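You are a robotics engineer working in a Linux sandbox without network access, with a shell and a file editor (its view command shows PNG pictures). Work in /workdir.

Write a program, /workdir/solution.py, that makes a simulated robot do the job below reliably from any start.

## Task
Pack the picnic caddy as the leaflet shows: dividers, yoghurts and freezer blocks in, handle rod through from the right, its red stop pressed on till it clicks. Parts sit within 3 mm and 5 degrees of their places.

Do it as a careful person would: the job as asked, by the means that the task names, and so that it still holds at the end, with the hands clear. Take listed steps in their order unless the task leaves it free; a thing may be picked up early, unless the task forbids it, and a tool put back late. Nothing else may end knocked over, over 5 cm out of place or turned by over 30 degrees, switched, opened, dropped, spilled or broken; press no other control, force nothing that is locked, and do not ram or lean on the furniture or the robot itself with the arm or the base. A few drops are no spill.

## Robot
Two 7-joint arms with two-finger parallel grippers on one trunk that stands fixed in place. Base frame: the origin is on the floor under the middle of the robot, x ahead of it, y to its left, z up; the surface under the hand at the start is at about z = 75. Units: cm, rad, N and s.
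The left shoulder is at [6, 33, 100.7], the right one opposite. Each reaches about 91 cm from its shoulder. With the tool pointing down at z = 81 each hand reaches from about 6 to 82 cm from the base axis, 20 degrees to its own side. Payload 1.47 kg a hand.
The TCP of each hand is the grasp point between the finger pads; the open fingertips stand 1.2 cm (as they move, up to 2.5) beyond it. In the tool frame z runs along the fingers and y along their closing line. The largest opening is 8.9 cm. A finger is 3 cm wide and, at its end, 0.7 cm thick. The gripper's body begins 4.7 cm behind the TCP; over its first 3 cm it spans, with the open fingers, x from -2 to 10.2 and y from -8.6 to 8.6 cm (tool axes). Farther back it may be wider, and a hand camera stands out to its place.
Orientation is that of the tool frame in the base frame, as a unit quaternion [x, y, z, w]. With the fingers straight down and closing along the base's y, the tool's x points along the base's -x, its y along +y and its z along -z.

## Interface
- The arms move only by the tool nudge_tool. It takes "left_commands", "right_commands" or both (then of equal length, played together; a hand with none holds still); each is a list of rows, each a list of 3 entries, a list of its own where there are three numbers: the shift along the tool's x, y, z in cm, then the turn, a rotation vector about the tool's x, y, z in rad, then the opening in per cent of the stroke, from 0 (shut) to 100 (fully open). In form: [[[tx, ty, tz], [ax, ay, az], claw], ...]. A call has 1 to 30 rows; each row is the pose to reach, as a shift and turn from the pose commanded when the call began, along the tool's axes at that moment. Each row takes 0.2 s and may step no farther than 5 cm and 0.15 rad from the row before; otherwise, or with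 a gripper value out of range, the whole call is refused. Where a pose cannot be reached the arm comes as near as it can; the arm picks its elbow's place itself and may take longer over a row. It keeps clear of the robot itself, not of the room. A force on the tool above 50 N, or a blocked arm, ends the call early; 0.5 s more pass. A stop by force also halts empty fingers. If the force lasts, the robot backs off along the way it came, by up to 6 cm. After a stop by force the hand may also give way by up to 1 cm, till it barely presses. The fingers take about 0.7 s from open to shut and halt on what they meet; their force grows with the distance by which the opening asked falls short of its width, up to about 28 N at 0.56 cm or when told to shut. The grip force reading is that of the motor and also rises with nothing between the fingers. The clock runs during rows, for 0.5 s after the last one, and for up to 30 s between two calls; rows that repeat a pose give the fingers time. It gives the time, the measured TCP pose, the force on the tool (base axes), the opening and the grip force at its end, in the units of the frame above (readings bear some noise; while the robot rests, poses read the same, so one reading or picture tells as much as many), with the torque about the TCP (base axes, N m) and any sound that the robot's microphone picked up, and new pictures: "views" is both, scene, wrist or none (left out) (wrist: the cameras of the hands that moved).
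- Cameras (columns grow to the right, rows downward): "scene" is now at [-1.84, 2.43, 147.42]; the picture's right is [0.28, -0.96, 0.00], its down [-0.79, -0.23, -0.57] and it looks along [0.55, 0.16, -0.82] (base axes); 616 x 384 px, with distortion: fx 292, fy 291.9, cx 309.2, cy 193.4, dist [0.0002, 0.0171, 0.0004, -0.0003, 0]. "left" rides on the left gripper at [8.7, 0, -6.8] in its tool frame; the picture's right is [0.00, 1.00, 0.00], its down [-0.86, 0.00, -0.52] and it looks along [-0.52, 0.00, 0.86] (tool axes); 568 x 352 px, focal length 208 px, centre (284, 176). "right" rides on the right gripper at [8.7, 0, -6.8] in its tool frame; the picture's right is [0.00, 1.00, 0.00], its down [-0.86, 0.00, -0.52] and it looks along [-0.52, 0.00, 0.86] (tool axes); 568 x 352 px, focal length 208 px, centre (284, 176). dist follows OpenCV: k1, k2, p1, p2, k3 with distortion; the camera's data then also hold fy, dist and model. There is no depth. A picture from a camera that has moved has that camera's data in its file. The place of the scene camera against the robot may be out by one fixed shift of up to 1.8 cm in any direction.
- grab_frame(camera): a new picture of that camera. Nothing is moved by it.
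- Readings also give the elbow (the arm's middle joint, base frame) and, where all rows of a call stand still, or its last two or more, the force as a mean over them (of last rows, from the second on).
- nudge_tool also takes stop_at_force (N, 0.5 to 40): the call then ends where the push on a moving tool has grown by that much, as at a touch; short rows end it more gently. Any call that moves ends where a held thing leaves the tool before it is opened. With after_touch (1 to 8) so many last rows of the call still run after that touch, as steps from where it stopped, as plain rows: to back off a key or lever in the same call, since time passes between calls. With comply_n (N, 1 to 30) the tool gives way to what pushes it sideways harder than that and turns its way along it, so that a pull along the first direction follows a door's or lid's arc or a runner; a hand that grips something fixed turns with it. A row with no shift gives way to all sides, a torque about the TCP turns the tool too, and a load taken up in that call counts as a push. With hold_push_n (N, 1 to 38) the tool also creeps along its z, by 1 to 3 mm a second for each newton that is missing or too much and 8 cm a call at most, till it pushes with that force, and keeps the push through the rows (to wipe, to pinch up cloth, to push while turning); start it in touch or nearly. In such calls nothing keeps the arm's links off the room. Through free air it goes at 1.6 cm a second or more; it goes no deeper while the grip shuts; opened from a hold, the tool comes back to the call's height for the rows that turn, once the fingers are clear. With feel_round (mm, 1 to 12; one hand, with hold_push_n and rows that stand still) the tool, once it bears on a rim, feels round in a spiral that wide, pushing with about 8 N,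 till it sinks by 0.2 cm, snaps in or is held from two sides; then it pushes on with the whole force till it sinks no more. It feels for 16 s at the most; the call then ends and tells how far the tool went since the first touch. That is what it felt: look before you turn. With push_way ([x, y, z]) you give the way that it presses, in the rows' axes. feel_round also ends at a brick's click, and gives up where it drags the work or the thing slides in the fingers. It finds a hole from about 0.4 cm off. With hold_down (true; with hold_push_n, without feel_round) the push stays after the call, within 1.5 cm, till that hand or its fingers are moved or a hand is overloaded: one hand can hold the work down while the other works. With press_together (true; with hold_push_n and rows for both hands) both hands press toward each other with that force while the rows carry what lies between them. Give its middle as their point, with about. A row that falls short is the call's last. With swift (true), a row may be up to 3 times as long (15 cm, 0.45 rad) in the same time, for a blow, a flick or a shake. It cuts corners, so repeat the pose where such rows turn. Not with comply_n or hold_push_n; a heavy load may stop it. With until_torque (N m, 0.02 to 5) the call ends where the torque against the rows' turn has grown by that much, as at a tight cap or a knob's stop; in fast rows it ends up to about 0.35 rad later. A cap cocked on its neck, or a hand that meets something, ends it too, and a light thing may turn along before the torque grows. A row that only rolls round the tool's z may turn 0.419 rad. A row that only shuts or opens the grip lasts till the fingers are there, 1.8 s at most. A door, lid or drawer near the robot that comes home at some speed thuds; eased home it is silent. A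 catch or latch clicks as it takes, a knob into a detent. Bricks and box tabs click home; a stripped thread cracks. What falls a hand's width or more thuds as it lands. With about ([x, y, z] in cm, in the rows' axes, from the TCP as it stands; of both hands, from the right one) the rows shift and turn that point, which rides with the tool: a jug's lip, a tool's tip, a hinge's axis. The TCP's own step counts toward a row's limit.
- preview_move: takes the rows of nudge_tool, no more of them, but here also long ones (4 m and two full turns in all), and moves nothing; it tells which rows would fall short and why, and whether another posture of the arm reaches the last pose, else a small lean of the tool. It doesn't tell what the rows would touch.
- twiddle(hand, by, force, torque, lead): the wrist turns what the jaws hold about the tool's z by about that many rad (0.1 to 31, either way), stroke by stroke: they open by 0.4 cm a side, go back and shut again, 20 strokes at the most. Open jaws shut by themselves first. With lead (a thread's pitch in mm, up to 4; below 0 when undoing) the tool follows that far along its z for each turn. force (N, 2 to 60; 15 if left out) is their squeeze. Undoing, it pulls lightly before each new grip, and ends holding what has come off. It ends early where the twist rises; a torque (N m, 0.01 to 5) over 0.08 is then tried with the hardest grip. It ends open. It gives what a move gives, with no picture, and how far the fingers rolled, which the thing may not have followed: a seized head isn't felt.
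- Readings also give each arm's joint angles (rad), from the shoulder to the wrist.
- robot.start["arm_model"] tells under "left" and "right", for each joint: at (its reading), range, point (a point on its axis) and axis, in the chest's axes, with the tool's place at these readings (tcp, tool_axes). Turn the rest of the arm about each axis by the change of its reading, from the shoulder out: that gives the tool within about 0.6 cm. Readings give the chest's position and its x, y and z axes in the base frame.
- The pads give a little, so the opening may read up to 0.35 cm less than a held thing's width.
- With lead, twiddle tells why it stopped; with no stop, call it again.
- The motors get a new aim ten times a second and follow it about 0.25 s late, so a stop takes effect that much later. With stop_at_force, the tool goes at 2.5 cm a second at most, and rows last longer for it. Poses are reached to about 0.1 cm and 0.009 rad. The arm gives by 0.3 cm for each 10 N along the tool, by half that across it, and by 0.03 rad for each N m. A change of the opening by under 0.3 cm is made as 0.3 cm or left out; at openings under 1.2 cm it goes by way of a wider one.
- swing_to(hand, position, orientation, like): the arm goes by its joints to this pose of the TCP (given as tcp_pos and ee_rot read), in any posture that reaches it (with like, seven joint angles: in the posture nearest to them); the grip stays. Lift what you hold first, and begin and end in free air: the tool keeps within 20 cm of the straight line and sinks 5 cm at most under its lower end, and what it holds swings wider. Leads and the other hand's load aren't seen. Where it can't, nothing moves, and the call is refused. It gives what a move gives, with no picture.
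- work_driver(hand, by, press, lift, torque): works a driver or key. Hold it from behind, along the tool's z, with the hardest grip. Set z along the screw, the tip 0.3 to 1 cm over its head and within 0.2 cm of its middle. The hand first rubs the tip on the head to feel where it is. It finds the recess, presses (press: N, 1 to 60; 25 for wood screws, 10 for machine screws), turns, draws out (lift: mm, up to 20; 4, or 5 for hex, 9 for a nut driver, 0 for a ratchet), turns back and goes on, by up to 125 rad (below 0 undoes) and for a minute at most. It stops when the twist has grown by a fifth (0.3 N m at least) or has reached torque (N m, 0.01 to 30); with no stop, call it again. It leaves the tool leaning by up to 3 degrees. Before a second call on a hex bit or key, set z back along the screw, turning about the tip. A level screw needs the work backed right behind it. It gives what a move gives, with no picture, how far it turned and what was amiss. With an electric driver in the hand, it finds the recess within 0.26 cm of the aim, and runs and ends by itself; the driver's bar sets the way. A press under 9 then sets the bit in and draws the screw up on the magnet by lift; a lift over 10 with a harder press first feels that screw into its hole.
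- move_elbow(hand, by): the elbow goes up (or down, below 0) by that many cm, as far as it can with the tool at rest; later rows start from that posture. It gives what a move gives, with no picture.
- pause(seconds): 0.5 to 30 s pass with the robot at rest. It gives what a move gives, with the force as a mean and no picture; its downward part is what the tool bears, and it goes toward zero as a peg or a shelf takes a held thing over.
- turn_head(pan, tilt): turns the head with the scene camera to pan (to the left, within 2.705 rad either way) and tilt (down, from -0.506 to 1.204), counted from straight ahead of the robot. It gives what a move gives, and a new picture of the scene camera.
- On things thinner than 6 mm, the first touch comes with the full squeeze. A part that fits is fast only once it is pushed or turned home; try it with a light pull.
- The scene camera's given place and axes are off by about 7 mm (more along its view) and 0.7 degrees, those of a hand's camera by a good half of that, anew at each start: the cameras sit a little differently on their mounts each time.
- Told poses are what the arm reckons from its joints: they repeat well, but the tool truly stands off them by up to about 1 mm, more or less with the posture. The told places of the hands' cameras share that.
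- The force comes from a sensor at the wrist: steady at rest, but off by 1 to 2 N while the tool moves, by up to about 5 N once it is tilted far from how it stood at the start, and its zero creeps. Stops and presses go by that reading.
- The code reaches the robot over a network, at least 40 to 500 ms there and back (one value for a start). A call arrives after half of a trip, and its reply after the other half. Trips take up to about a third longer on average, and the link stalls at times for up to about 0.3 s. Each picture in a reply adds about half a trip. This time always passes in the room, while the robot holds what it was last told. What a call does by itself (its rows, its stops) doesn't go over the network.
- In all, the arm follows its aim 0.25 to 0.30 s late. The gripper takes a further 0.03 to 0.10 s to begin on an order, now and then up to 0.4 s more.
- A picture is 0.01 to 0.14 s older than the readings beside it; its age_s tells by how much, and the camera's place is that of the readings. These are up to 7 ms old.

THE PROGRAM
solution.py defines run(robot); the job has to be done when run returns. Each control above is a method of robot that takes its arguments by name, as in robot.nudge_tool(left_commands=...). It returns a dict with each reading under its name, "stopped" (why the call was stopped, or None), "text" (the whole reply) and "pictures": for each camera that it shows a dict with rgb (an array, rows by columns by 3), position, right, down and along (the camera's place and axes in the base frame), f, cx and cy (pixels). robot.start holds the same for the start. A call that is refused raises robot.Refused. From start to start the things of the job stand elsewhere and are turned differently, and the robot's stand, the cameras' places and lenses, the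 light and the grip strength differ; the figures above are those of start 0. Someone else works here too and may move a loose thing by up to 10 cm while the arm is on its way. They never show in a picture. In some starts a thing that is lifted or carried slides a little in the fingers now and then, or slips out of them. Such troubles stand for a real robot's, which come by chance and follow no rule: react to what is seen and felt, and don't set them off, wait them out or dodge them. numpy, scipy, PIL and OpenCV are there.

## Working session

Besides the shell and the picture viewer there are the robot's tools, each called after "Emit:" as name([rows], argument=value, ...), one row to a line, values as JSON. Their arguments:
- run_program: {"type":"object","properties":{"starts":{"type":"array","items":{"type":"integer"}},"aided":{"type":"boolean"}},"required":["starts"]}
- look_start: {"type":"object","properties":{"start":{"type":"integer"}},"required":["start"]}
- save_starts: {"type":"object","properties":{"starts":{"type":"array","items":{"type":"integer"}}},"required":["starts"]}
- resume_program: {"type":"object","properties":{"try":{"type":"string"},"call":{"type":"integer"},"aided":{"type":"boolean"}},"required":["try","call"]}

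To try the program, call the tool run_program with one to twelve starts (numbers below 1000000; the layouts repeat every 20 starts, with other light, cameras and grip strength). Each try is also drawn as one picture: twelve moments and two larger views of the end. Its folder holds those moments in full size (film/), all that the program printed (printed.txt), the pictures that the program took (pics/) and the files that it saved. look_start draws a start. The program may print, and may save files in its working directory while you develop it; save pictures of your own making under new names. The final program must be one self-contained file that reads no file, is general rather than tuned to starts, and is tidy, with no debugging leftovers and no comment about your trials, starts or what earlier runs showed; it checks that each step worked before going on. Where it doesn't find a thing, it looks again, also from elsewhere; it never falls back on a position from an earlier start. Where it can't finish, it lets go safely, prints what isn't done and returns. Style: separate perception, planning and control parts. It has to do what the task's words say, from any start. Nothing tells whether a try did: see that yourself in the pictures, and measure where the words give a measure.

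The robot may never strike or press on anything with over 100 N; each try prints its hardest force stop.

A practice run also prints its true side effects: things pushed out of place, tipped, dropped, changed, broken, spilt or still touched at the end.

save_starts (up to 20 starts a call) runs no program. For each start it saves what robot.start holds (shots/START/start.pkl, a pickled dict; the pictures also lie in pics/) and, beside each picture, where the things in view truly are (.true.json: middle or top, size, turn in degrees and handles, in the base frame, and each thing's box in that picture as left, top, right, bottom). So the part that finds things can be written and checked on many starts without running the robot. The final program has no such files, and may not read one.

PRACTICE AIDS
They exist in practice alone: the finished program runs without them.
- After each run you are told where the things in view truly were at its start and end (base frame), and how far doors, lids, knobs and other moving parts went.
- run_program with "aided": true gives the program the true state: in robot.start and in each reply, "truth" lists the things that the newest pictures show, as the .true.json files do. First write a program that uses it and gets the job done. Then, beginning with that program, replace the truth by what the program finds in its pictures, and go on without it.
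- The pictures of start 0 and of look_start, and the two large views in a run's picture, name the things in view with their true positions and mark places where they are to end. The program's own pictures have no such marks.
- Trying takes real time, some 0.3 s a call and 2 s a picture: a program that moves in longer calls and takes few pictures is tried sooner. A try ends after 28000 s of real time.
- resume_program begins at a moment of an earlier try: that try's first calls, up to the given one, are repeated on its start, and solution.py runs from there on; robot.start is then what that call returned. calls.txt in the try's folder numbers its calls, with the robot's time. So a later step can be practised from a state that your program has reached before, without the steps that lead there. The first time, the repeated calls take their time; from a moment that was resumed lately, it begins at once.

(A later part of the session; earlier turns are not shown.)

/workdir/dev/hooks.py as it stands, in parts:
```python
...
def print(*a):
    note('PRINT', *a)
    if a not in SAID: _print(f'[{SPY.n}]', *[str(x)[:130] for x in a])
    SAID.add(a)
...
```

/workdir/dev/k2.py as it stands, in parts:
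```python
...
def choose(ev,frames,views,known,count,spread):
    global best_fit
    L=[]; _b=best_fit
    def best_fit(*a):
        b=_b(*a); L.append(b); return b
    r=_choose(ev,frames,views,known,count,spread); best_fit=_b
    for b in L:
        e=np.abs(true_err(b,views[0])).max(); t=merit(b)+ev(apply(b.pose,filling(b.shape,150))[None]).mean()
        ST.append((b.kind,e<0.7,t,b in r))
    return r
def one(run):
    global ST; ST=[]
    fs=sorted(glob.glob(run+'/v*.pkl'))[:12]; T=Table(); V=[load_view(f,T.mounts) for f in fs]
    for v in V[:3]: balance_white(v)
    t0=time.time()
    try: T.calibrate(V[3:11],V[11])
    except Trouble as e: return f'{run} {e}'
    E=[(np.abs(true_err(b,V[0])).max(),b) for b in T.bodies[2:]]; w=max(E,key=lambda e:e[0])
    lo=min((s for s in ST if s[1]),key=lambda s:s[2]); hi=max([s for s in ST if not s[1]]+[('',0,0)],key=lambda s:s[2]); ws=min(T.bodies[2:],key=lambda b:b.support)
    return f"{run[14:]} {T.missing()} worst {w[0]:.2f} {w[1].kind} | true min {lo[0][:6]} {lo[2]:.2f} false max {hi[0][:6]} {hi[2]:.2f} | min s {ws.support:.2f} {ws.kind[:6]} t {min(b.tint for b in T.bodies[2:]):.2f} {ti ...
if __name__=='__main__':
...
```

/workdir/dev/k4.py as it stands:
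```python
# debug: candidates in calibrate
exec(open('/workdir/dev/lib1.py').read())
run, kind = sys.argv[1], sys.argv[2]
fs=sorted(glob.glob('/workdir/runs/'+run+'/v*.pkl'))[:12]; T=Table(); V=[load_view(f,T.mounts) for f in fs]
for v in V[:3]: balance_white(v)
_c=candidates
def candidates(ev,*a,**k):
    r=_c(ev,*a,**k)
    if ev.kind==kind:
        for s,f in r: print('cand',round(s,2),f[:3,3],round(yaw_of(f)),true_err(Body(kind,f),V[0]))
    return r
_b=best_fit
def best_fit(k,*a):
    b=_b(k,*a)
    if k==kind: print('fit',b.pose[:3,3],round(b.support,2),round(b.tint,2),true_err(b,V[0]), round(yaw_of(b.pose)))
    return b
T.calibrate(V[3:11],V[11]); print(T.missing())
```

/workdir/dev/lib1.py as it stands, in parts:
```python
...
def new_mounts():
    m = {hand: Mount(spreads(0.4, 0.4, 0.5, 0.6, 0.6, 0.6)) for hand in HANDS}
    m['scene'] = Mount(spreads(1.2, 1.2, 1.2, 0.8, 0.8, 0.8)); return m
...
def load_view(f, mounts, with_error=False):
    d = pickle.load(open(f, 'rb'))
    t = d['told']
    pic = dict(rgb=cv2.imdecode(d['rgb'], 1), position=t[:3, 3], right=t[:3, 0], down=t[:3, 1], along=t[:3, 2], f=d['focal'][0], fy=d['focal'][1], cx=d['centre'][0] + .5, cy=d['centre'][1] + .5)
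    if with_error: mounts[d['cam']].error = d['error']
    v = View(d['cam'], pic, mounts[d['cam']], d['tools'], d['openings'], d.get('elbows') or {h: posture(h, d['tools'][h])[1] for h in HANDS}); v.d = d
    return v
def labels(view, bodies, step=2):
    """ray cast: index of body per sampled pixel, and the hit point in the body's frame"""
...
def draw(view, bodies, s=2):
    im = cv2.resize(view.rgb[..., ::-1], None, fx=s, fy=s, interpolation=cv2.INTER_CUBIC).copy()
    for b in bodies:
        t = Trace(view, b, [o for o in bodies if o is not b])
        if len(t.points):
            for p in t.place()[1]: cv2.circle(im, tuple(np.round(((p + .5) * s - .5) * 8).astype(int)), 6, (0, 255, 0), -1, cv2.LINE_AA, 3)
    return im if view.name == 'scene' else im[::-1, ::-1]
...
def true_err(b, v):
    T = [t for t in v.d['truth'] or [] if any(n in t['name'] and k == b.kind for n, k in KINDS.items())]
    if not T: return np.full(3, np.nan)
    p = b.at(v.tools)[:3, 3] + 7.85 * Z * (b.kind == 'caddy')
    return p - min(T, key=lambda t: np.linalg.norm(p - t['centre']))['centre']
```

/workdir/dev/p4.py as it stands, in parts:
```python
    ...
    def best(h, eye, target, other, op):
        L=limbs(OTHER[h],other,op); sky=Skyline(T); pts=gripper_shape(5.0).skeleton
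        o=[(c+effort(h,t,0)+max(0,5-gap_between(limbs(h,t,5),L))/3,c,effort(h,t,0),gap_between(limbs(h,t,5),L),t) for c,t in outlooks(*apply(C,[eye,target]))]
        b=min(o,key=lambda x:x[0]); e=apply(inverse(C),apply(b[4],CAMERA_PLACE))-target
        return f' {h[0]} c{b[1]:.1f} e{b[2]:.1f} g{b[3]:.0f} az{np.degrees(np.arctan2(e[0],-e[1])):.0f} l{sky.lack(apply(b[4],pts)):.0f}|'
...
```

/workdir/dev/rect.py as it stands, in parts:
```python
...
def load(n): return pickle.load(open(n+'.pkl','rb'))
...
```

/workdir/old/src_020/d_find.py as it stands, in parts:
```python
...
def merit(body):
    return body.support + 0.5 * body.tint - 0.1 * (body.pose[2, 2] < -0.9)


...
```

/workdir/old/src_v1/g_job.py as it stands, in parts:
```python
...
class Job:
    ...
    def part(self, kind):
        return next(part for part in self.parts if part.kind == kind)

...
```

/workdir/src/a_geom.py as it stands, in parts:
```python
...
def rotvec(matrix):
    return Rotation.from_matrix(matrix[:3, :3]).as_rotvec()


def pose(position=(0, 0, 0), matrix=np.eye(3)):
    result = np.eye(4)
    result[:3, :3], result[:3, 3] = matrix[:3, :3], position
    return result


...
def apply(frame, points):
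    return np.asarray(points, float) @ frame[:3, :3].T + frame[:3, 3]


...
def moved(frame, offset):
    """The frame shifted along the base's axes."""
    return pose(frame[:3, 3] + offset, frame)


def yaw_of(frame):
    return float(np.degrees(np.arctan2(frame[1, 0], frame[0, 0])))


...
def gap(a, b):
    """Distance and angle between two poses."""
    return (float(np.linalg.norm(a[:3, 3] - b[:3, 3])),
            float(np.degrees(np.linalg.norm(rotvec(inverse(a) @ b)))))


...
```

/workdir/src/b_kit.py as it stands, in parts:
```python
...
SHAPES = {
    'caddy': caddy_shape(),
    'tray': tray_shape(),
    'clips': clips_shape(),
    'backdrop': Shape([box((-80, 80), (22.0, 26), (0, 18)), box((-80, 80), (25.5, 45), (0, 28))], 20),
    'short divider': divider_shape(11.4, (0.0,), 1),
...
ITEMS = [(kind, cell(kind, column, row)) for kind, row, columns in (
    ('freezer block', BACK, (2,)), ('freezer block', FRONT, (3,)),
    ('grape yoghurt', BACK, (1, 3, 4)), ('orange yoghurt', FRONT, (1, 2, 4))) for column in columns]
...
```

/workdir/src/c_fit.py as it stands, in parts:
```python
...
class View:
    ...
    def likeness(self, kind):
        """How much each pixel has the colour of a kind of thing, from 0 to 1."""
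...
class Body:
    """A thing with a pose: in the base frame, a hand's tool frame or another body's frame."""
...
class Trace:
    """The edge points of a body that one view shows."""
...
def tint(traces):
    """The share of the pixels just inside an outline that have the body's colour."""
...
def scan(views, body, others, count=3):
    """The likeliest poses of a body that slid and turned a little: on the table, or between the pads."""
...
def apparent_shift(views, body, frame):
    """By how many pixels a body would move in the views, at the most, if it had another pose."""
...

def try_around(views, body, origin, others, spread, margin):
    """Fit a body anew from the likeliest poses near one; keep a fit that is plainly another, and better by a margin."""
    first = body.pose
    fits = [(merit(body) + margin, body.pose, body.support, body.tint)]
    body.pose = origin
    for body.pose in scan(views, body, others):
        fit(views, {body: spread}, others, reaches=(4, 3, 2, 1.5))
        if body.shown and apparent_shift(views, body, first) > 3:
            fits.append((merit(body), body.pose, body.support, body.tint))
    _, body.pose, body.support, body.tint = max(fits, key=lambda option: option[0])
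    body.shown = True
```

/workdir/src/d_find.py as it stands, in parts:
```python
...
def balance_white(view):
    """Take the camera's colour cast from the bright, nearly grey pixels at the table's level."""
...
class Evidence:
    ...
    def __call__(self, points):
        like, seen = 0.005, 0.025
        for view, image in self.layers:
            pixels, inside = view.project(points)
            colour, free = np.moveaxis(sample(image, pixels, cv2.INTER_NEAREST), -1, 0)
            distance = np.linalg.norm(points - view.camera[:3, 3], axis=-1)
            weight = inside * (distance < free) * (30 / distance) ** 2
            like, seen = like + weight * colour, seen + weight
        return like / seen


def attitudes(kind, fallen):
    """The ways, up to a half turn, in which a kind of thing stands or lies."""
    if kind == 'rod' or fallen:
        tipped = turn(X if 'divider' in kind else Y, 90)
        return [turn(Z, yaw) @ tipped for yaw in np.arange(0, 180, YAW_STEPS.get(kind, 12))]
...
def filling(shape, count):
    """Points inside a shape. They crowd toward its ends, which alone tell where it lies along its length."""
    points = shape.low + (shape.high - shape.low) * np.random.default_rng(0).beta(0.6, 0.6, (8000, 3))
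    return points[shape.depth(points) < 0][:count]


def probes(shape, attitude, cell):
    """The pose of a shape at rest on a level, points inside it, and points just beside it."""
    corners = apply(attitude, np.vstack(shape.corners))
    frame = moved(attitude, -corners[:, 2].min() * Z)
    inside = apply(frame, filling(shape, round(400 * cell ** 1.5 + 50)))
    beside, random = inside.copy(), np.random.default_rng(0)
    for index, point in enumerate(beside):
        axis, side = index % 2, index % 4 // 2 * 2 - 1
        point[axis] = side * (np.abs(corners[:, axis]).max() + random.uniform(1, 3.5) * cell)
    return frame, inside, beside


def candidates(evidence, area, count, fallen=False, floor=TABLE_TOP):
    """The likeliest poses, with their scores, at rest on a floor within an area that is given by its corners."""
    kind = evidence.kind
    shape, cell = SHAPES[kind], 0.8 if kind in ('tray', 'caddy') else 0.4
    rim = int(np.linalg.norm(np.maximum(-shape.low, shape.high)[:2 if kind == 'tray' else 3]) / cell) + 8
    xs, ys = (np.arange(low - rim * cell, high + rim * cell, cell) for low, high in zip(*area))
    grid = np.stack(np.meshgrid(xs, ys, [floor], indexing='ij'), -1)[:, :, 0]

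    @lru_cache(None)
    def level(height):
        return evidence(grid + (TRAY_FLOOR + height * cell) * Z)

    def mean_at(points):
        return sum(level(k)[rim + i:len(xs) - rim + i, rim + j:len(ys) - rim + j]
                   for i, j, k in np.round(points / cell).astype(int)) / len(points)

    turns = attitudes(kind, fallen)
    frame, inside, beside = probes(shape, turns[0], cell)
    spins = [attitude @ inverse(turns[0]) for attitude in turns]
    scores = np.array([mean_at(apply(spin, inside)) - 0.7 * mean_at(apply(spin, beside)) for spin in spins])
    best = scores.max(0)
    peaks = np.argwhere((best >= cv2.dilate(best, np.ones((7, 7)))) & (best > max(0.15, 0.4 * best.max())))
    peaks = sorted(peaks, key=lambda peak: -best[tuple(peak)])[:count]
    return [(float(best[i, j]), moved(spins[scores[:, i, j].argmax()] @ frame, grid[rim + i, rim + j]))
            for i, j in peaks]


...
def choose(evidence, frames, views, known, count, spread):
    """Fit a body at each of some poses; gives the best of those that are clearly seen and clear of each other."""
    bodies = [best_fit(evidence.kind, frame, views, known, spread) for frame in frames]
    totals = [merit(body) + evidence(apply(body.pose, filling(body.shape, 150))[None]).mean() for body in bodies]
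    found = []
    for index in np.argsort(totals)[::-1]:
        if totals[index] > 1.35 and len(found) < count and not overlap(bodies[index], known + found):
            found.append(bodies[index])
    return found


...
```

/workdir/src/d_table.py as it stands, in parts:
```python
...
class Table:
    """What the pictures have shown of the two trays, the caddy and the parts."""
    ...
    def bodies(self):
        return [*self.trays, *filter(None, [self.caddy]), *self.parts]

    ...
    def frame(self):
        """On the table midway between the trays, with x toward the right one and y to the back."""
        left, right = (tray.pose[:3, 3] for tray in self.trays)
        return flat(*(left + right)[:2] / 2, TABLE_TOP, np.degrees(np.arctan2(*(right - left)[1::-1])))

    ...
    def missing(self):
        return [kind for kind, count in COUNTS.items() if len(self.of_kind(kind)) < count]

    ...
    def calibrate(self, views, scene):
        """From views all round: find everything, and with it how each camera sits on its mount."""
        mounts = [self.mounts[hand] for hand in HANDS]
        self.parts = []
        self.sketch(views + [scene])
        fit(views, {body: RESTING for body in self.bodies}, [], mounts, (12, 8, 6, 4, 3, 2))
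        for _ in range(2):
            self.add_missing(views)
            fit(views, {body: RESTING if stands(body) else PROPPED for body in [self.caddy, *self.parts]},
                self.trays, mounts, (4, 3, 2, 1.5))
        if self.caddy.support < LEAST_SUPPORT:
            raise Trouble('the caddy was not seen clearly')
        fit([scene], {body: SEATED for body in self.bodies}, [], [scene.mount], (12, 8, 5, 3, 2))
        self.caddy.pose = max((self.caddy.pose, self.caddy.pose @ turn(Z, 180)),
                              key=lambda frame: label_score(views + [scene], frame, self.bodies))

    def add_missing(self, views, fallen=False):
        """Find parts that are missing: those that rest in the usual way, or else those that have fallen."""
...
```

```bash
cd /workdir; cat > dev/k5.py <<'EOF'
exec(open('/workdir/dev/lib1.py').read())
import collections
def hd(v):
    logs=np.log(cv2.GaussianBlur(v.rgb.astype('f4'),(0,0),0.7)*v.mount.gains+12); r,b=logs[...,0]-logs[...,1],logs[...,2]-logs[...,1]
    return np.degrees(np.arctan2(b,r)),np.hypot(r,b)
for run in sorted(glob.glob('/workdir/runs/0[12][7890]_*')):
    if run[14:17] not in ('017','019','020'): continue
    fs=sorted(glob.glob(run+'/v*.pkl')); d=pickle.load(open(fs[12],'rb'))
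    M=new_mounts()
    for f in fs[12:60]:
        e=pickle.load(open(f,'rb')); M[e['cam']].error=e['error']; M[e['cam']].gains=e['gains']
    B=[Body(k,p) for k,p,h,c in d['bodies']]
    R=collections.defaultdict(list)
    for f in fs[3:11]:
        v=load_view(f,M); lab,_,px=labels(v,B); H,D=hd(v)
        for i,b in enumerate(B):
            m=cv2.erode((lab==i).astype('u1'),np.ones((2,2)))>0; p=px[m]
            R[b.kind].append(np.c_[H[p[:,1],p[:,0]],D[p[:,1],p[:,0]]])
    out=run[14:].ljust(12)
    for k in ('rod','long divider','caddy','stop'):
        a=np.vstack(R[k]); out+=f"| {k[:4]} h{np.percentile(a[:,0],[15,50,85]).round().astype(int)} d{np.percentile(a[:,1],[15,50,85]).round(2)}"
    print(out, M['left'].gains)
EOF
python dev/k5.py
```

```text
017_start0  | rod h[-47 -45 -39] d[0.31 0.43 0.47]| long h[-72 -70 -68] d[0.22 0.27 0.29]| cadd h[-64 -62 -60] d[0.38 0.45 0.52]| stop h[-9 -8 -4] d[0.69 0.89 0.97] [0.97 1.   1.03]
017_start1  | rod h[-47 -45 -41] d[0.29 0.42 0.45]| long h[-71 -70 -69] d[0.24 0.29 0.34]| cadd h[-66 -64 -61] d[0.38 0.42 0.5 ]| stop h[-9 -8 -5] d[0.63 0.86 0.9 ] [0.96 0.99 1.05]
017_start14 | rod h[-47 -44 -31] d[0.14 0.43 0.48]| long h[-72 -70 -68] d[0.24 0.29 0.34]| cadd h[-66 -62 -60] d[0.38 0.43 0.54]| stop h[-9 -6 -1] d[0.57 0.84 0.95] [0.94 1.   1.06]
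017_start2  | rod h[-48 -46 -42] d[0.36 0.47 0.51]| long h[-71 -69 -68] d[0.26 0.3  0.33]| cadd h[-76 -63 -60] d[0.31 0.4  0.54]| stop h[-10  -8  -4] d[0.73 0.97 1.05] [0.98 1.   1.03]
017_start3  | rod h[-46 -44 -39] d[0.3  0.43 0.47]| long h[-71 -70 -69] d[0.24 0.28 0.31]| cadd h[-66 -62 -60] d[0.37 0.43 0.52]| stop h[-8 -7 -2] d[0.66 0.9  0.99] [1.01 1.   0.99]
017_start5  | rod h[-46 -43 -38] d[0.29 0.4  0.44]| long h[-71 -69 -68] d[0.26 0.29 0.31]| cadd h[-65 -62 -60] d[0.36 0.41 0.51]| stop h[-8 -6 -2] d[0.66 0.89 0.94] [1.07 1.   0.94]
019_start0  | rod h[-47 -44 -39] d[0.31 0.43 0.47]| long h[-72 -70 -68] d[0.22 0.27 0.29]| cadd h[-64 -62 -60] d[0.37 0.45 0.52]| stop h[-9 -7 -4] d[0.7  0.9  0.96] [0.97 1.   1.03]
019_start2  | rod h[-48 -46 -42] d[0.36 0.47 0.51]| long h[-71 -69 -68] d[0.26 0.3  0.33]| cadd h[-76 -63 -60] d[0.31 0.41 0.54]| stop h[-10  -8  -5] d[0.76 0.96 1.05] [0.98 1.   1.03]
019_start3  | rod h[-46 -44 -39] d[0.3  0.43 0.48]| long h[-71 -70 -69] d[0.24 0.28 0.31]| cadd h[-66 -62 -60] d[0.37 0.43 0.52]| stop h[-8 -6 -1] d[0.65 0.9  0.99] [1.01 1.   0.99]
019_start4  | rod h[-45 -42 -37] d[0.25 0.39 0.45]| long h[-71 -70 -68] d[0.2  0.26 0.29]| cadd h[-64 -62 -59] d[0.35 0.43 0.51]| stop h[-8 -6 -2] d[0.68 0.91 0.98] [1.03 1.02 0.95]
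019_start5  | rod h[-46 -43 -38] d[0.29 0.4  0.44]| long h[-71 -69 -68] d[0.26 0.29 0.31]| cadd h[-65 -62 -60] d[0.36 0.41 0.51]| stop h[-8 -6 -1] d[0.65 0.9  0.95] [1.07 1.   0.94]
019_start6  | rod h[-45 -42 -34] d[0.3  0.43 0.48]| long h[-77 -71 -67] d[0.22 0.27 0.3 ]| cadd h[-65 -62 -59] d[0.37 0.41 0.5 ]| stop h[-8 -6  1] d[0.63 0.91 1.01] [1.05 1.03 0.93]
020_start27 | rod h[-47 -44 -39] d[0.33 0.45 0.51]| long h[-73 -70 -68] d[0.24 0.29 0.31]| cadd h[-66 -63 -60] d[0.37 0.44 0.53]| stop h[-9 -7 -3] d[0.67 0.91 1.02] [0.99 1.01 1.01]
020_start28 | rod h[-47 -45 -41] d[0.35 0.44 0.48]| long h[-72 -71 -69] d[0.21 0.27 0.3 ]| cadd h[-65 -62 -60] d[0.37 0.44 0.53]| stop h[-9 -7 -3] d[0.68 0.91 0.98] [0.98 1.   1.02]
020_start29 | rod h[-47 -45 -41] d[0.34 0.45 0.48]| long h[-79 -72 -70] d[0.22 0.27 0.31]| cadd h[-65 -63 -61] d[0.39 0.44 0.52]| stop h[-10  -8  -4] d[0.67 0.87 0.97] [0.93 1.   1.08]
020_start30 | rod h[-46 -44 -41] d[0.35 0.42 0.46]| long h[-71 -70 -69] d[0.23 0.28 0.3 ]| cadd h[-63 -62 -60] d[0.37 0.43 0.5 ]| stop h[-9 -8 -4] d[0.73 0.91 0.96] [0.98 1.   1.02]
020_start31 | rod h[-45 -42 -36] d[0.29 0.43 0.47]| long h[-78 -71 -69] d[0.22 0.27 0.29]| cadd h[-65 -62 -60] d[0.38 0.42 0.49]| stop h[-8 -6 -1] d[0.65 0.91 0.98] [0.99 1.02 0.99]
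020_start32 | rod h[-45 -43 -39] d[0.31 0.41 0.45]| long h[-71 -70 -68] d[0.22 0.28 0.31]| cadd h[-64 -62 -60] d[0.37 0.41 0.5 ]| stop h[-8 -6 -1] d[0.62 0.86 0.93] [0.96 1.01 1.03]
```

```bash
cd /workdir; cat > dev/k6.py <<'EOF'
exec(open('/workdir/dev/lib1.py').read())
run='/workdir/runs/020_start31'
fs=sorted(glob.glob(run+'/v*.pkl')); d=pickle.load(open(fs[12],'rb'))
M=new_mounts()
for f in fs[12:60]:
    e=pickle.load(open(f,'rb')); M[e['cam']].error=e['error']; M[e['cam']].gains=e['gains']
B=[Body(k,p) for k,p,h,c in d['bodies']]; rod=[b for b in B if b.kind=='rod'][0]
ims=[]
for f in fs[7:11]:
    v=load_view(f,M); t=Trace(v,rod,[b for b in B if b is not rod]); print(f[-9:],t.outline.sum(),tint([t]) if len(t.points) else 0)
    ims.append(np.hstack([v.rgb[...,::-1],cv2.cvtColor((v.likeness('rod')*255).astype('u1'),cv2.COLOR_GRAY2BGR)]))
cv2.imwrite('m0.png',np.vstack(ims))
EOF
python dev/k6.py
```

```text
v0015.pkl 0 0
v0017.pkl 119 0.9219919335599418
v0019.pkl 200 0.9020801499085446
v0021.pkl 172 0.9020137290853126
```

View /workdir/m0.png

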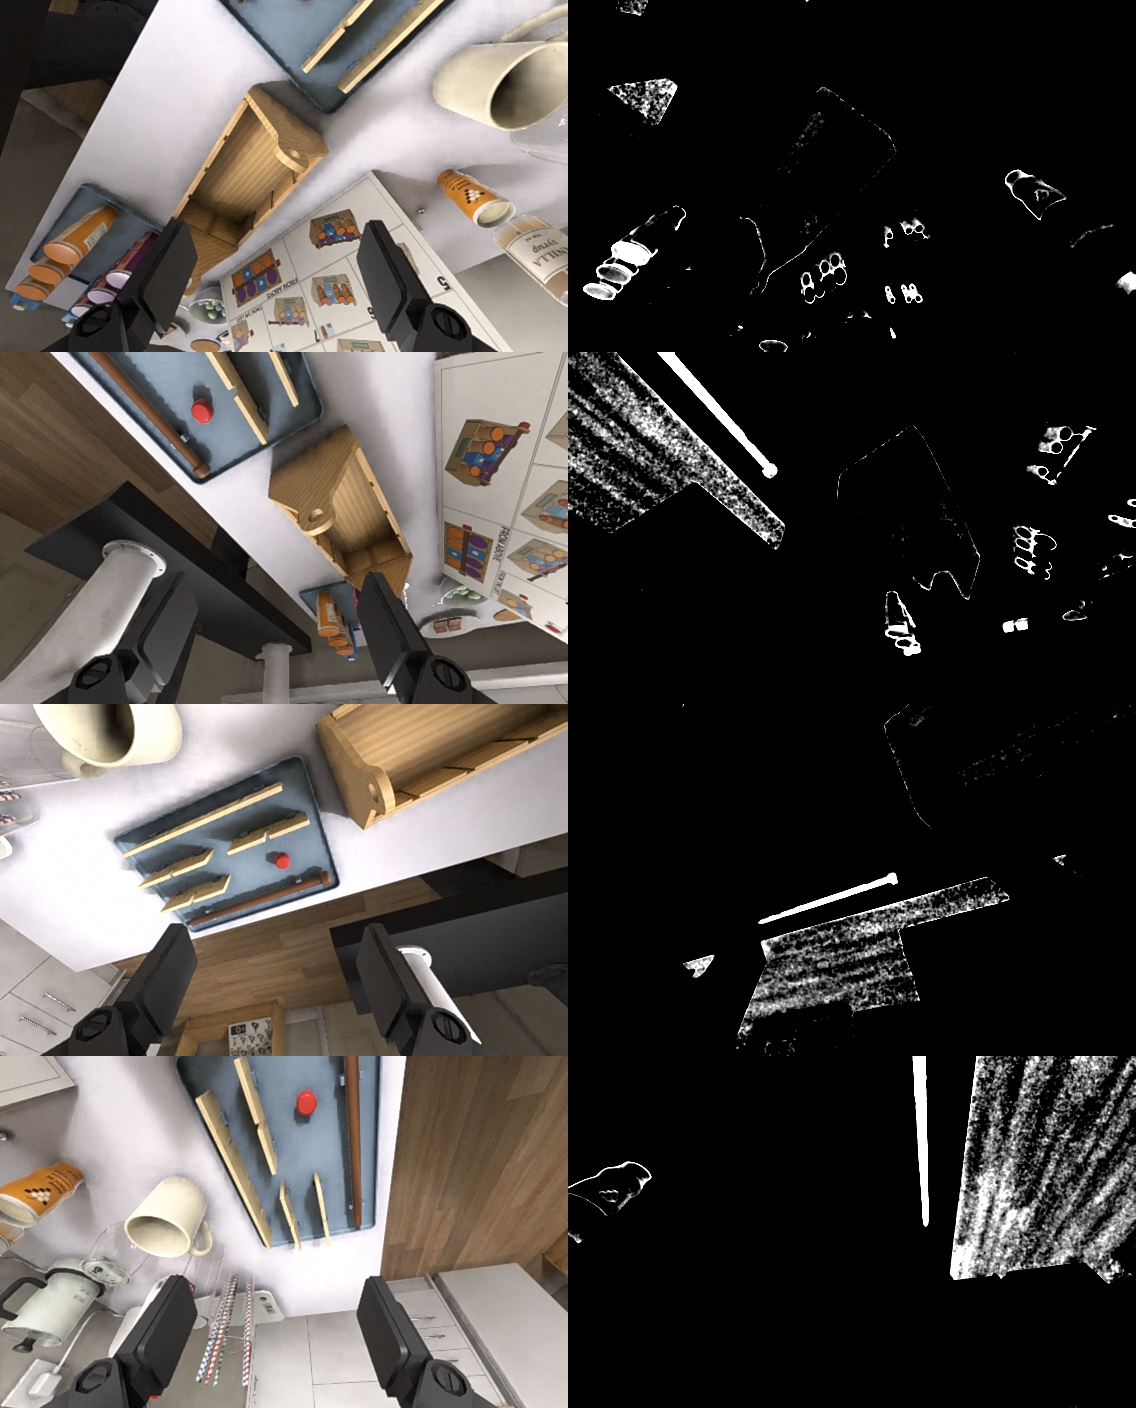

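```bash
cd /workdir; python - <<'EOF'
s=open('src/d_find.py').read()
a=s.index('def probes('); b=s.index('def candidates(')
s=s[:a]+'''def probes(shape, frame, cell=0.4):
    """Points inside a shape at a pose, and points just beside it, with the weights that make a score of their colour."""
    inside = filling(shape, round(400 * cell ** 1.5 + 50))
    beside, random = inside.copy(), np.random.default_rng(0)
    axes = np.argsort(np.abs(frame[2, :3]))
    for index, point in enumerate(beside):
        axis, side = axes[index % 2], index % 4 // 2 * 2 - 1
        point[axis] = side * (shape.high[axis] + random.uniform(1, 3.5) * cell)
    return apply(frame, np.vstack([inside, beside])), np.repeat([1, -0.7], len(inside)) / len(inside)


def at_rest(shape, attitude):
    """The pose in which a shape that is turned so rests on the level 0."""
    return moved(attitude, -apply(attitude, np.vstack(shape.corners))[:, 2].min() * Z)


'''+s[b:]
a=s.index('    def mean_at(points):'); b=s.index('    best = scores.max(0)')
s=s[:a]+'''    def score_map(frame):
        points, weights = probes(shape, frame, cell)
        return sum(weight * level(k)[rim + i:len(xs) - rim + i, rim + j:len(ys) - rim + j]
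                   for (i, j, k), weight in zip(np.round(points / cell).astype(int), weights))

    frames = [at_rest(shape, attitude) for attitude in attitudes(kind, fallen)]
    scores = np.array([score_map(frame) for frame in frames])
'''+s[b:]
s=s.replace('''    return [(float(best[i, j]), moved(spins[scores[:, i, j].argmax()] @ frame, grid[rim + i, rim + j]))
            for i, j in peaks]''','''    return [(float(best[i, j]), moved(frames[scores[:, i, j].argmax()], grid[rim + i, rim + j])) for i, j in peaks]''')
s=s.replace('''        return like / seen

''','''        return like / seen

    def score(self, frame):
        points, weights = probes(SHAPES[self.kind], frame)
        return float(self(points[None])[0] @ weights)

''')
s=s.replace("totals = [merit(body) + evidence(apply(body.pose, filling(body.shape, 150))[None]).mean() for body in bodies]","totals = [merit(body) + evidence.score(body.pose) for body in bodies]")
s=s.replace("totals[index] > 1.35","totals[index] > 1.25")
open('src/d_find.py','w').write(s)
s=open('dev/k2.py').read()
s=s.replace("t=merit(b)+ev(apply(b.pose,filling(b.shape,150))[None]).mean()","t=merit(b)+ev.score(b.pose)")
s=s.replace('''lo=min((s for s in ST if s[1]),key=lambda s:s[2]);''','''lo=min((s for s in ST if s[1]),key=lambda s:s[2]); mg=min([(min([t[2] for t in ST if t[0]==s[0] and t[1]]+[9])-s[2],s[0]) for s in ST if not s[1]]+[(9,'')]);''').replace('''| min s {ws.support:.2f} {ws.kind[:6]} t {min(b.tint for b in T.bodies[2:]):.2f}''','''| margin {mg[0]:.2f} {mg[1]}''')
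open('dev/k2.py','w').write(s)
EOF
export OMP_NUM_THREADS=1 OPENBLAS_NUM_THREADS=1; python dev/k4.py 019_start4 rod; time python dev/k2.py 017 018 019 020
```

```text
cand 0.54 [46.15 56.53 76.12] 92 [-0.25 -0.07 -0.88]
cand 0.49 [46.55 52.93 76.12] 92 [ 0.15 -3.67 -0.88]
cand 0.42 [46.55 46.93 76.12] 90 [ 0.15 -9.67 -0.88]
fit [46.59 55.2  77.1 ] 0.85 0.77 [ 0.19 -1.4   0.1 ] 91
fit [46.61 55.2  77.15] 0.84 0.77 [ 0.21 -1.4   0.15] 91
fit [46.57 50.78 76.82] 0.56 0.71 [ 0.17 -5.82 -0.18] 91
[]
017_start0 [] worst 0.12 short divider | true min orange 1.77 false max long d 1.68 | margin 0.31 short divider 32s
017_start1 [] worst 0.19 short divider | true min grape  1.71 false max long d 1.85 | margin 0.38 short divider 25s
017_start14 [] worst 0.40 short divider | true min short  1.74 false max rod 1.58 | margin 0.60 rod 32s
017_start2 [] worst 0.10 short divider | true min orange 1.80 false max long d 1.75 | margin 0.29 long divider 31s
017_start3 [] worst 0.12 long divider | true min orange 1.82 false max long d 1.76 | margin 0.22 long divider 35s
017_start5 [] worst 0.12 grape yoghurt | true min short  1.46 false max long d 1.80 | margin -0.01 short divider 28s
018_start1 [] worst 0.18 short divider | true min grape  1.73 false max long d 1.88 | margin 0.29 short divider 33s
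018_start14 [] worst 0.15 stop | true min short  1.70 false max long d 1.55 | margin 0.54 short divider 30s
019_start0 [] worst 3.66 short divider | true min orange 1.80 false max rod 1.80 | margin 0.28 long divider 34s
019_start2 [] worst 0.10 grape yoghurt | true min orange 1.72 false max long d 1.70 | margin 0.29 long divider 30s
019_start3 [] worst 0.13 long divider | true min orange 1.87 false max rod 1.88 | margin 0.34 long divider 33s
019_start4 [] worst 1.36 rod | true min orange 1.71 false max long d 1.80 | margin 0.18 short divider 32s
019_start5 [] worst 0.12 rod | true min orange 1.77 false max rod 1.81 | margin 0.27 long divider 26s
019_start6 [] worst 0.14 orange yoghurt | true min orange 1.62 false max long d 1.54 | margin 0.26 short divider 33s
020_start27 [] worst 0.14 short divider | true min orange 1.72 false max long d 1.66 | margin 0.50 short divider 36s
020_start28 [] worst 0.13 grape yoghurt | true min short  1.77 false max long d 1.78 | margin 0.22 short divider 30s
020_start29 ['short divider'] worst 0.15 stop | true min short  1.56 false max rod 1.56 | margin 0.41 short divider 28s
020_start30 [] worst 0.09 caddy | true min orange 1.76 false max long d 1.79 | margin 0.30 long divider 31s
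020_start31 [] worst 0.18 short divider | true min short  1.51 false max long d 1.73 | margin 0.08 short divider 28s
020_start32 [] worst 0.13 short divider | true min orange 1.70 false max rod 1.83 | margin 0.23 long divider 33s
real	5m16.793s
user	10m17.246s
sys	0m0.750s
```

```bash
cd /workdir; python - <<'EOF'
s=open('src/d_table.py').read()
s=s.replace('''        for _ in range(2):
            self.add_missing(views)
''','''        for _ in range(2):  # thin parts are placed surely only once the mounts are known
            self.parts = [part for part in self.parts if part.kind in dict(ITEMS)]
            self.add_missing(views)
''')
open('src/d_table.py','w').write(s)
EOF
export OMP_NUM_THREADS=1 OPENBLAS_NUM_THREADS=1; time python dev/k2.py 017_start14 017_start5 019_start0 019_start4 020_start29 020_start31 020_start28 019_start3
```

```text
017_start14 [] worst 0.14 orange yoghurt | true min short  1.59 false max long d 1.61 | margin 0.45 short divider 54s
017_start5 [] worst 0.11 grape yoghurt | true min short  1.43 false max long d 1.80 | margin -0.03 short divider 46s
019_start0 [] worst 3.29 short divider | true min orange 1.80 false max rod 1.87 | margin 0.28 long divider 62s
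019_start3 [] worst 0.12 long divider | true min short  1.79 false max rod 1.88 | margin 0.31 short divider 57s
019_start4 [] worst 1.32 rod | true min orange 1.71 false max rod 1.81 | margin 0.17 short divider 61s
020_start28 [] worst 0.12 grape yoghurt | true min short  1.77 false max long d 1.83 | margin 0.15 short divider 55s
020_start29 ['short divider'] worst 0.15 stop | true min short  1.56 false max rod 1.56 | margin 0.41 short divider 52s
020_start31 [] worst 0.19 short divider | true min short  1.49 false max rod 1.87 | margin -0.00 short divider 56s
real	3m45.320s
user	7m19.134s
sys	0m0.535s
```

```bash
cd /workdir; cat > dev/k4.py <<'EOF'
# debug: candidates in calibrate
exec(open('/workdir/dev/lib1.py').read())
run, kind = sys.argv[1], sys.argv[2]
fs=sorted(glob.glob('/workdir/runs/'+run+'/v*.pkl'))[:12]; T=Table(); V=[load_view(f,T.mounts) for f in fs]
for v in V[:3]: balance_white(v)
_c=candidates
def candidates(ev,*a,**k):
    r=_c(ev,*a,**k)
    if ev.kind==kind:
        print('mount', T.mounts['left'].error[:3,3], np.degrees(rotvec(T.mounts['left'].error)))
        for s,f in r[:3]: print('cand',round(s,2),f[:3,3],round(yaw_of(f)),true_err(Body(kind,f),V[0]))
    return r
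_f=fit; on=[0]
def fit(views,free,*a,**k):
    r=_f(views,free,*a,**k)
    b=list(free)[0]
    if len(free)==1 and b.kind==kind and on[0]: print('      f',true_err(b,V[0]),round(b.support,2),round(b.tint,2),k.get('reaches'))
    return r
_b=best_fit; N=[0]
def best_fit(k,*a):
    N[0]+=k==kind; on[0]=N[0] in eval(sys.argv[3])
    b=_b(k,*a); on[0]=0
    if k==kind: print(N[0],'fit',b.pose[:3,3],round(b.support,2),round(b.tint,2),true_err(b,V[0]), round(yaw_of(b.pose)))
    return b
T.calibrate(V[3:11],V[11]); print(T.missing())
cv2.imwrite('m%s.png'%sys.argv[4],np.vstack([np.hstack([draw(v,T.bodies) for v in V[i:i+2]]) for i in (7,9)]))
EOF
export OMP_NUM_THREADS=1 OPENBLAS_NUM_THREADS=1; (python dev/k4.py 019_start0 'short divider' '(6,7,8)' 0 > /tmp/a.txt &  python dev/k4.py 019_start4 'rod' '(4,)' 1 > /tmp/b.txt; wait); cat /tmp/a.txt /tmp/b.txt
```

```text
mount [ 0.16  0.03 -0.3 ] [ 0.07 -0.48 -0.  ]
cand 0.7 [43.04 43.6  77.4 ] 90 [ 0.34 -0.   -0.4 ]
cand 0.65 [37.84 58.8  77.4 ] 90 [ 0.14  0.4  -0.4 ]
cand 0.64 [43.04 58.4  77.4 ] 90 [ 0.34 -0.   -0.4 ]
1 fit [42.95 43.63 77.84] 0.72 0.85 [0.25 0.03 0.04] 89
2 fit [37.81 58.67 77.81] 0.92 0.89 [0.11 0.27 0.01] 90
3 fit [42.89 56.11 77.82] 0.82 0.5 [ 0.19 -2.29  0.02] 89
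4 fit [42.85 49.7  77.83] 0.85 0.74 [0.15 6.1  0.03] 90
5 fit [42.85 49.7  77.84] 0.85 0.74 [0.15 6.1  0.04] 90
mount [ 0.09 -0.06 -0.09] [ 0.   -0.24 -0.13]
cand 0.72 [42.64 43.6  77.4 ] 90 [-0.06 -0.   -0.4 ]
cand 0.64 [37.84 58.8  77.4 ] 90 [ 0.14  0.4  -0.4 ]
cand 0.59 [43.04 58.4  77.4 ] 90 [ 0.34 -0.   -0.4 ]
      f [0.06 0.01 0.01] 0.91 0.97 (8, 5, 3, 2)
      f [0.06 0.01 0.02] 0.92 0.97 (4, 3, 2, 1.5)
      f [ 1.51 -1.   -0.  ] 0.26 0.04 (4, 3, 2, 1.5)
      f [ 1.51  1.61 -0.  ] 0.39 0.06 (4, 3, 2, 1.5)
6 fit [42.76 43.61 77.81] 0.91 0.97 [0.06 0.01 0.01] 90
      f [0.04 0.15 0.  ] 0.85 0.88 (8, 5, 3, 2)
      f [0.03 0.17 0.  ] 0.87 0.88 (4, 3, 2, 1.5)
      f [ 2.24 -0.38  0.  ] 0.64 0.31 (4, 3, 2, 1.5)
      f [2.34 0.27 0.  ] 0.63 0.38 (4, 3, 2, 1.5)
7 fit [37.74 58.55 77.8 ] 0.85 0.88 [0.04 0.15 0.  ] 90
      f [0.27 0.17 0.01] 0.64 0.56 (8, 5, 3, 2)
      f [0.06 0.13 0.02] 0.97 0.67 (4, 3, 2, 1.5)
      f [ 0.07 -1.33  0.02] 0.76 0.58 (4, 3, 2, 1.5)
      f [ 0.07 -2.52  0.02] 0.79 0.56 (4, 3, 2, 1.5)
8 fit [42.77 55.88 77.82] 0.79 0.56 [ 0.07 -2.52  0.02] 90
9 fit [42.76 49.64 77.84] 0.85 0.73 [0.06 6.04 0.04] 90
10 fit [42.77 49.69 77.84] 0.82 0.72 [0.07 6.09 0.04] 90
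[]
mount [-0.08  0.02  0.78] [ 0.14 -0.21 -0.06]
cand 0.54 [46.15 56.53 76.12] 92 [-0.25 -0.07 -0.88]
cand 0.49 [46.55 52.93 76.12] 92 [ 0.15 -3.67 -0.88]
cand 0.42 [46.55 46.93 76.12] 90 [ 0.15 -9.67 -0.88]
1 fit [46.59 55.2  77.1 ] 0.85 0.77 [ 0.19 -1.4   0.1 ] 91
2 fit [46.61 55.2  77.15] 0.84 0.77 [ 0.21 -1.4   0.15] 91
3 fit [46.57 50.78 76.82] 0.56 0.71 [ 0.17 -5.82 -0.18] 91
mount [-0.2   0.01  0.84] [ 0.22 -0.03 -0.06]
cand 0.54 [46.15 56.53 76.12] 92 [-0.25 -0.07 -0.88]
cand 0.48 [46.55 52.53 76.12] 92 [ 0.15 -4.07 -0.88]
cand 0.42 [46.55 46.53 76.12] 92 [  0.15 -10.07  -0.88]
      f [-0.2  -0.04 -0.44] 0.7 0.58 (8, 5, 3, 2)
      f [-0.07 -0.05 -0.44] 0.76 0.8 (4, 3, 2, 1.5)
      f [-1.98 -1.28 -0.45] 0.24 0.0 (4, 3, 2, 1.5)
      f [-0.04 -1.31 -0.44] 0.77 0.74 (4, 3, 2, 1.5)
      f [-0.02 -1.31 -0.38] 0.79 0.74 None
      f [-0.   -0.06  0.02] 0.77 0.58 (8, 5, 3, 2)
      f [ 0.09 -0.09 -0.02] 0.78 0.8 (4, 3, 2, 1.5)
      f [ 0.15 -1.33  0.  ] 0.78 0.74 (4, 3, 2, 1.5)
      f [-1.61 -1.34 -0.  ] 0.26 0.0 (4, 3, 2, 1.5)
      f [ 0.01 -1.32 -0.31] 0.78 0.73 None
      f [-0.19 -0.   -0.43] 0.84 0.66 (8, 5, 3, 2)
      f [-0.04  0.01 -0.4 ] 0.95 0.87 (4, 3, 2, 1.5)
      f [-0.02 -1.41 -0.41] 0.79 0.8 (4, 3, 2, 1.5)
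      f [-1.94 -1.1  -0.41] 0.26 0.01 (4, 3, 2, 1.5)
      f [ 0.21 -1.39  0.13] 0.85 0.77 None
      f [-0.   -0.04  0.02] 0.89 0.63 (8, 5, 3, 2)
      f [ 0.12 -0.04  0.  ] 0.99 0.85 (4, 3, 2, 1.5)
      f [ 0.16 -1.22  0.01] 0.85 0.79 (4, 3, 2, 1.5)
      f [-1.57 -1.19  0.02] 0.27 0.0 (4, 3, 2, 1.5)
      f [ 0.23 -1.38  0.18] 0.87 0.77 None
4 fit [46.63 55.22 77.18] 0.87 0.77 [ 0.23 -1.38  0.18] 91
5 fit [46.57 55.37 77.06] 0.88 0.77 [ 0.17 -1.23  0.06] 91
6 fit [46.57 49.92 76.74] 0.54 0.69 [ 0.17 -6.68 -0.26] 91
[]
```

```bash
cd /workdir; python - <<'EOF'
s=open('src/c_fit.py').read()
a=s.index('def try_around(')
s=s[:a]+'''def try_around(views, body, origin, others, spread, margin):
    """Fit a body anew from the likeliest poses near one. A pose elsewhere has to look different, and better by a margin."""
    first = body.pose
    fits = [(merit(body) + margin, body.pose, body.support, body.tint)]
    body.pose = origin
    for body.pose in scan(views, body, others):
        fit(views, {body: spread}, others, reaches=(4, 3, 2, 1.5))
        same = np.less(gap(first, body.pose), (0.5, 3)).all()
        if body.shown and (same or apparent_shift(views, body, first) > 3):
            fits.append((merit(body) + margin * same, body.pose, body.support, body.tint))
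    _, body.pose, body.support, body.tint = max(fits, key=lambda option: option[0])
    body.shown = True
'''
open('src/c_fit.py','w').write(s)
s=open('src/d_table.py').read()
s=s.replace('''        for _ in range(2):  # thin parts are placed surely only once the mounts are known
            self.parts = [part for part in self.parts if part.kind in dict(ITEMS)]
''','''        for _ in range(2):
''')
open('src/d_table.py','w').write(s)
EOF
export OMP_NUM_THREADS=1 OPENBLAS_NUM_THREADS=1; time python dev/k2.py 017 018 019 020
```

```text
017_start0 [] worst 0.12 short divider | true min orange 1.77 false max long d 1.87 | margin 0.21 long divider 33s
017_start1 [] worst 0.19 short divider | true min grape  1.71 false max long d 1.88 | margin 0.39 long divider 27s
017_start14 [] worst 0.40 short divider | true min short  1.74 false max rod 1.58 | margin 0.60 rod 32s
017_start2 [] worst 0.10 short divider | true min orange 1.80 false max long d 1.77 | margin 0.45 long divider 32s
017_start3 [] worst 0.12 long divider | true min orange 1.82 false max long d 1.76 | margin 0.34 short divider 36s
017_start5 [] worst 0.12 grape yoghurt | true min short  1.46 false max long d 1.81 | margin -0.01 short divider 28s
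018_start1 [] worst 0.18 short divider | true min grape  1.73 false max long d 1.89 | margin 0.29 short divider 35s
018_start14 [] worst 0.15 stop | true min grape  1.72 false max long d 1.55 | margin 0.58 long divider 32s
019_start0 [] worst 0.15 short divider | true min orange 1.80 false max long d 1.85 | margin 0.32 long divider 35s
019_start2 [] worst 0.10 grape yoghurt | true min orange 1.72 false max long d 1.77 | margin 0.44 long divider 31s
019_start3 [] worst 0.13 long divider | true min orange 1.87 false max rod 1.88 | margin 0.34 long divider 35s
019_start4 [] worst 0.17 short divider | true min orange 1.71 false max long d 1.84 | margin 0.18 short divider 35s
019_start5 [] worst 0.12 rod | true min orange 1.77 false max long d 1.82 | margin 0.36 long divider 28s
019_start6 [] worst 0.14 orange yoghurt | true min orange 1.62 false max long d 1.70 | margin 0.43 long divider 35s
020_start27 [] worst 0.13 short divider | true min orange 1.72 false max long d 1.67 | margin 0.51 short divider 37s
020_start28 [] worst 0.25 short divider | true min short  1.81 false max long d 1.82 | margin 0.26 short divider 31s
020_start29 ['short divider'] worst 0.15 stop | true min short  1.76 false max long d 1.63 | margin 0.42 long divider 29s
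020_start30 [] worst 0.09 caddy | true min orange 1.76 false max long d 1.87 | margin 0.29 long divider 33s
020_start31 [] worst 0.18 short divider | true min short  1.51 false max long d 1.78 | margin 0.08 short divider 30s
020_start32 [] worst 0.13 short divider | true min orange 1.70 false max rod 1.83 | margin 0.31 long divider 36s
real	5m33.041s
user	10m36.433s
sys	0m0.749s
```

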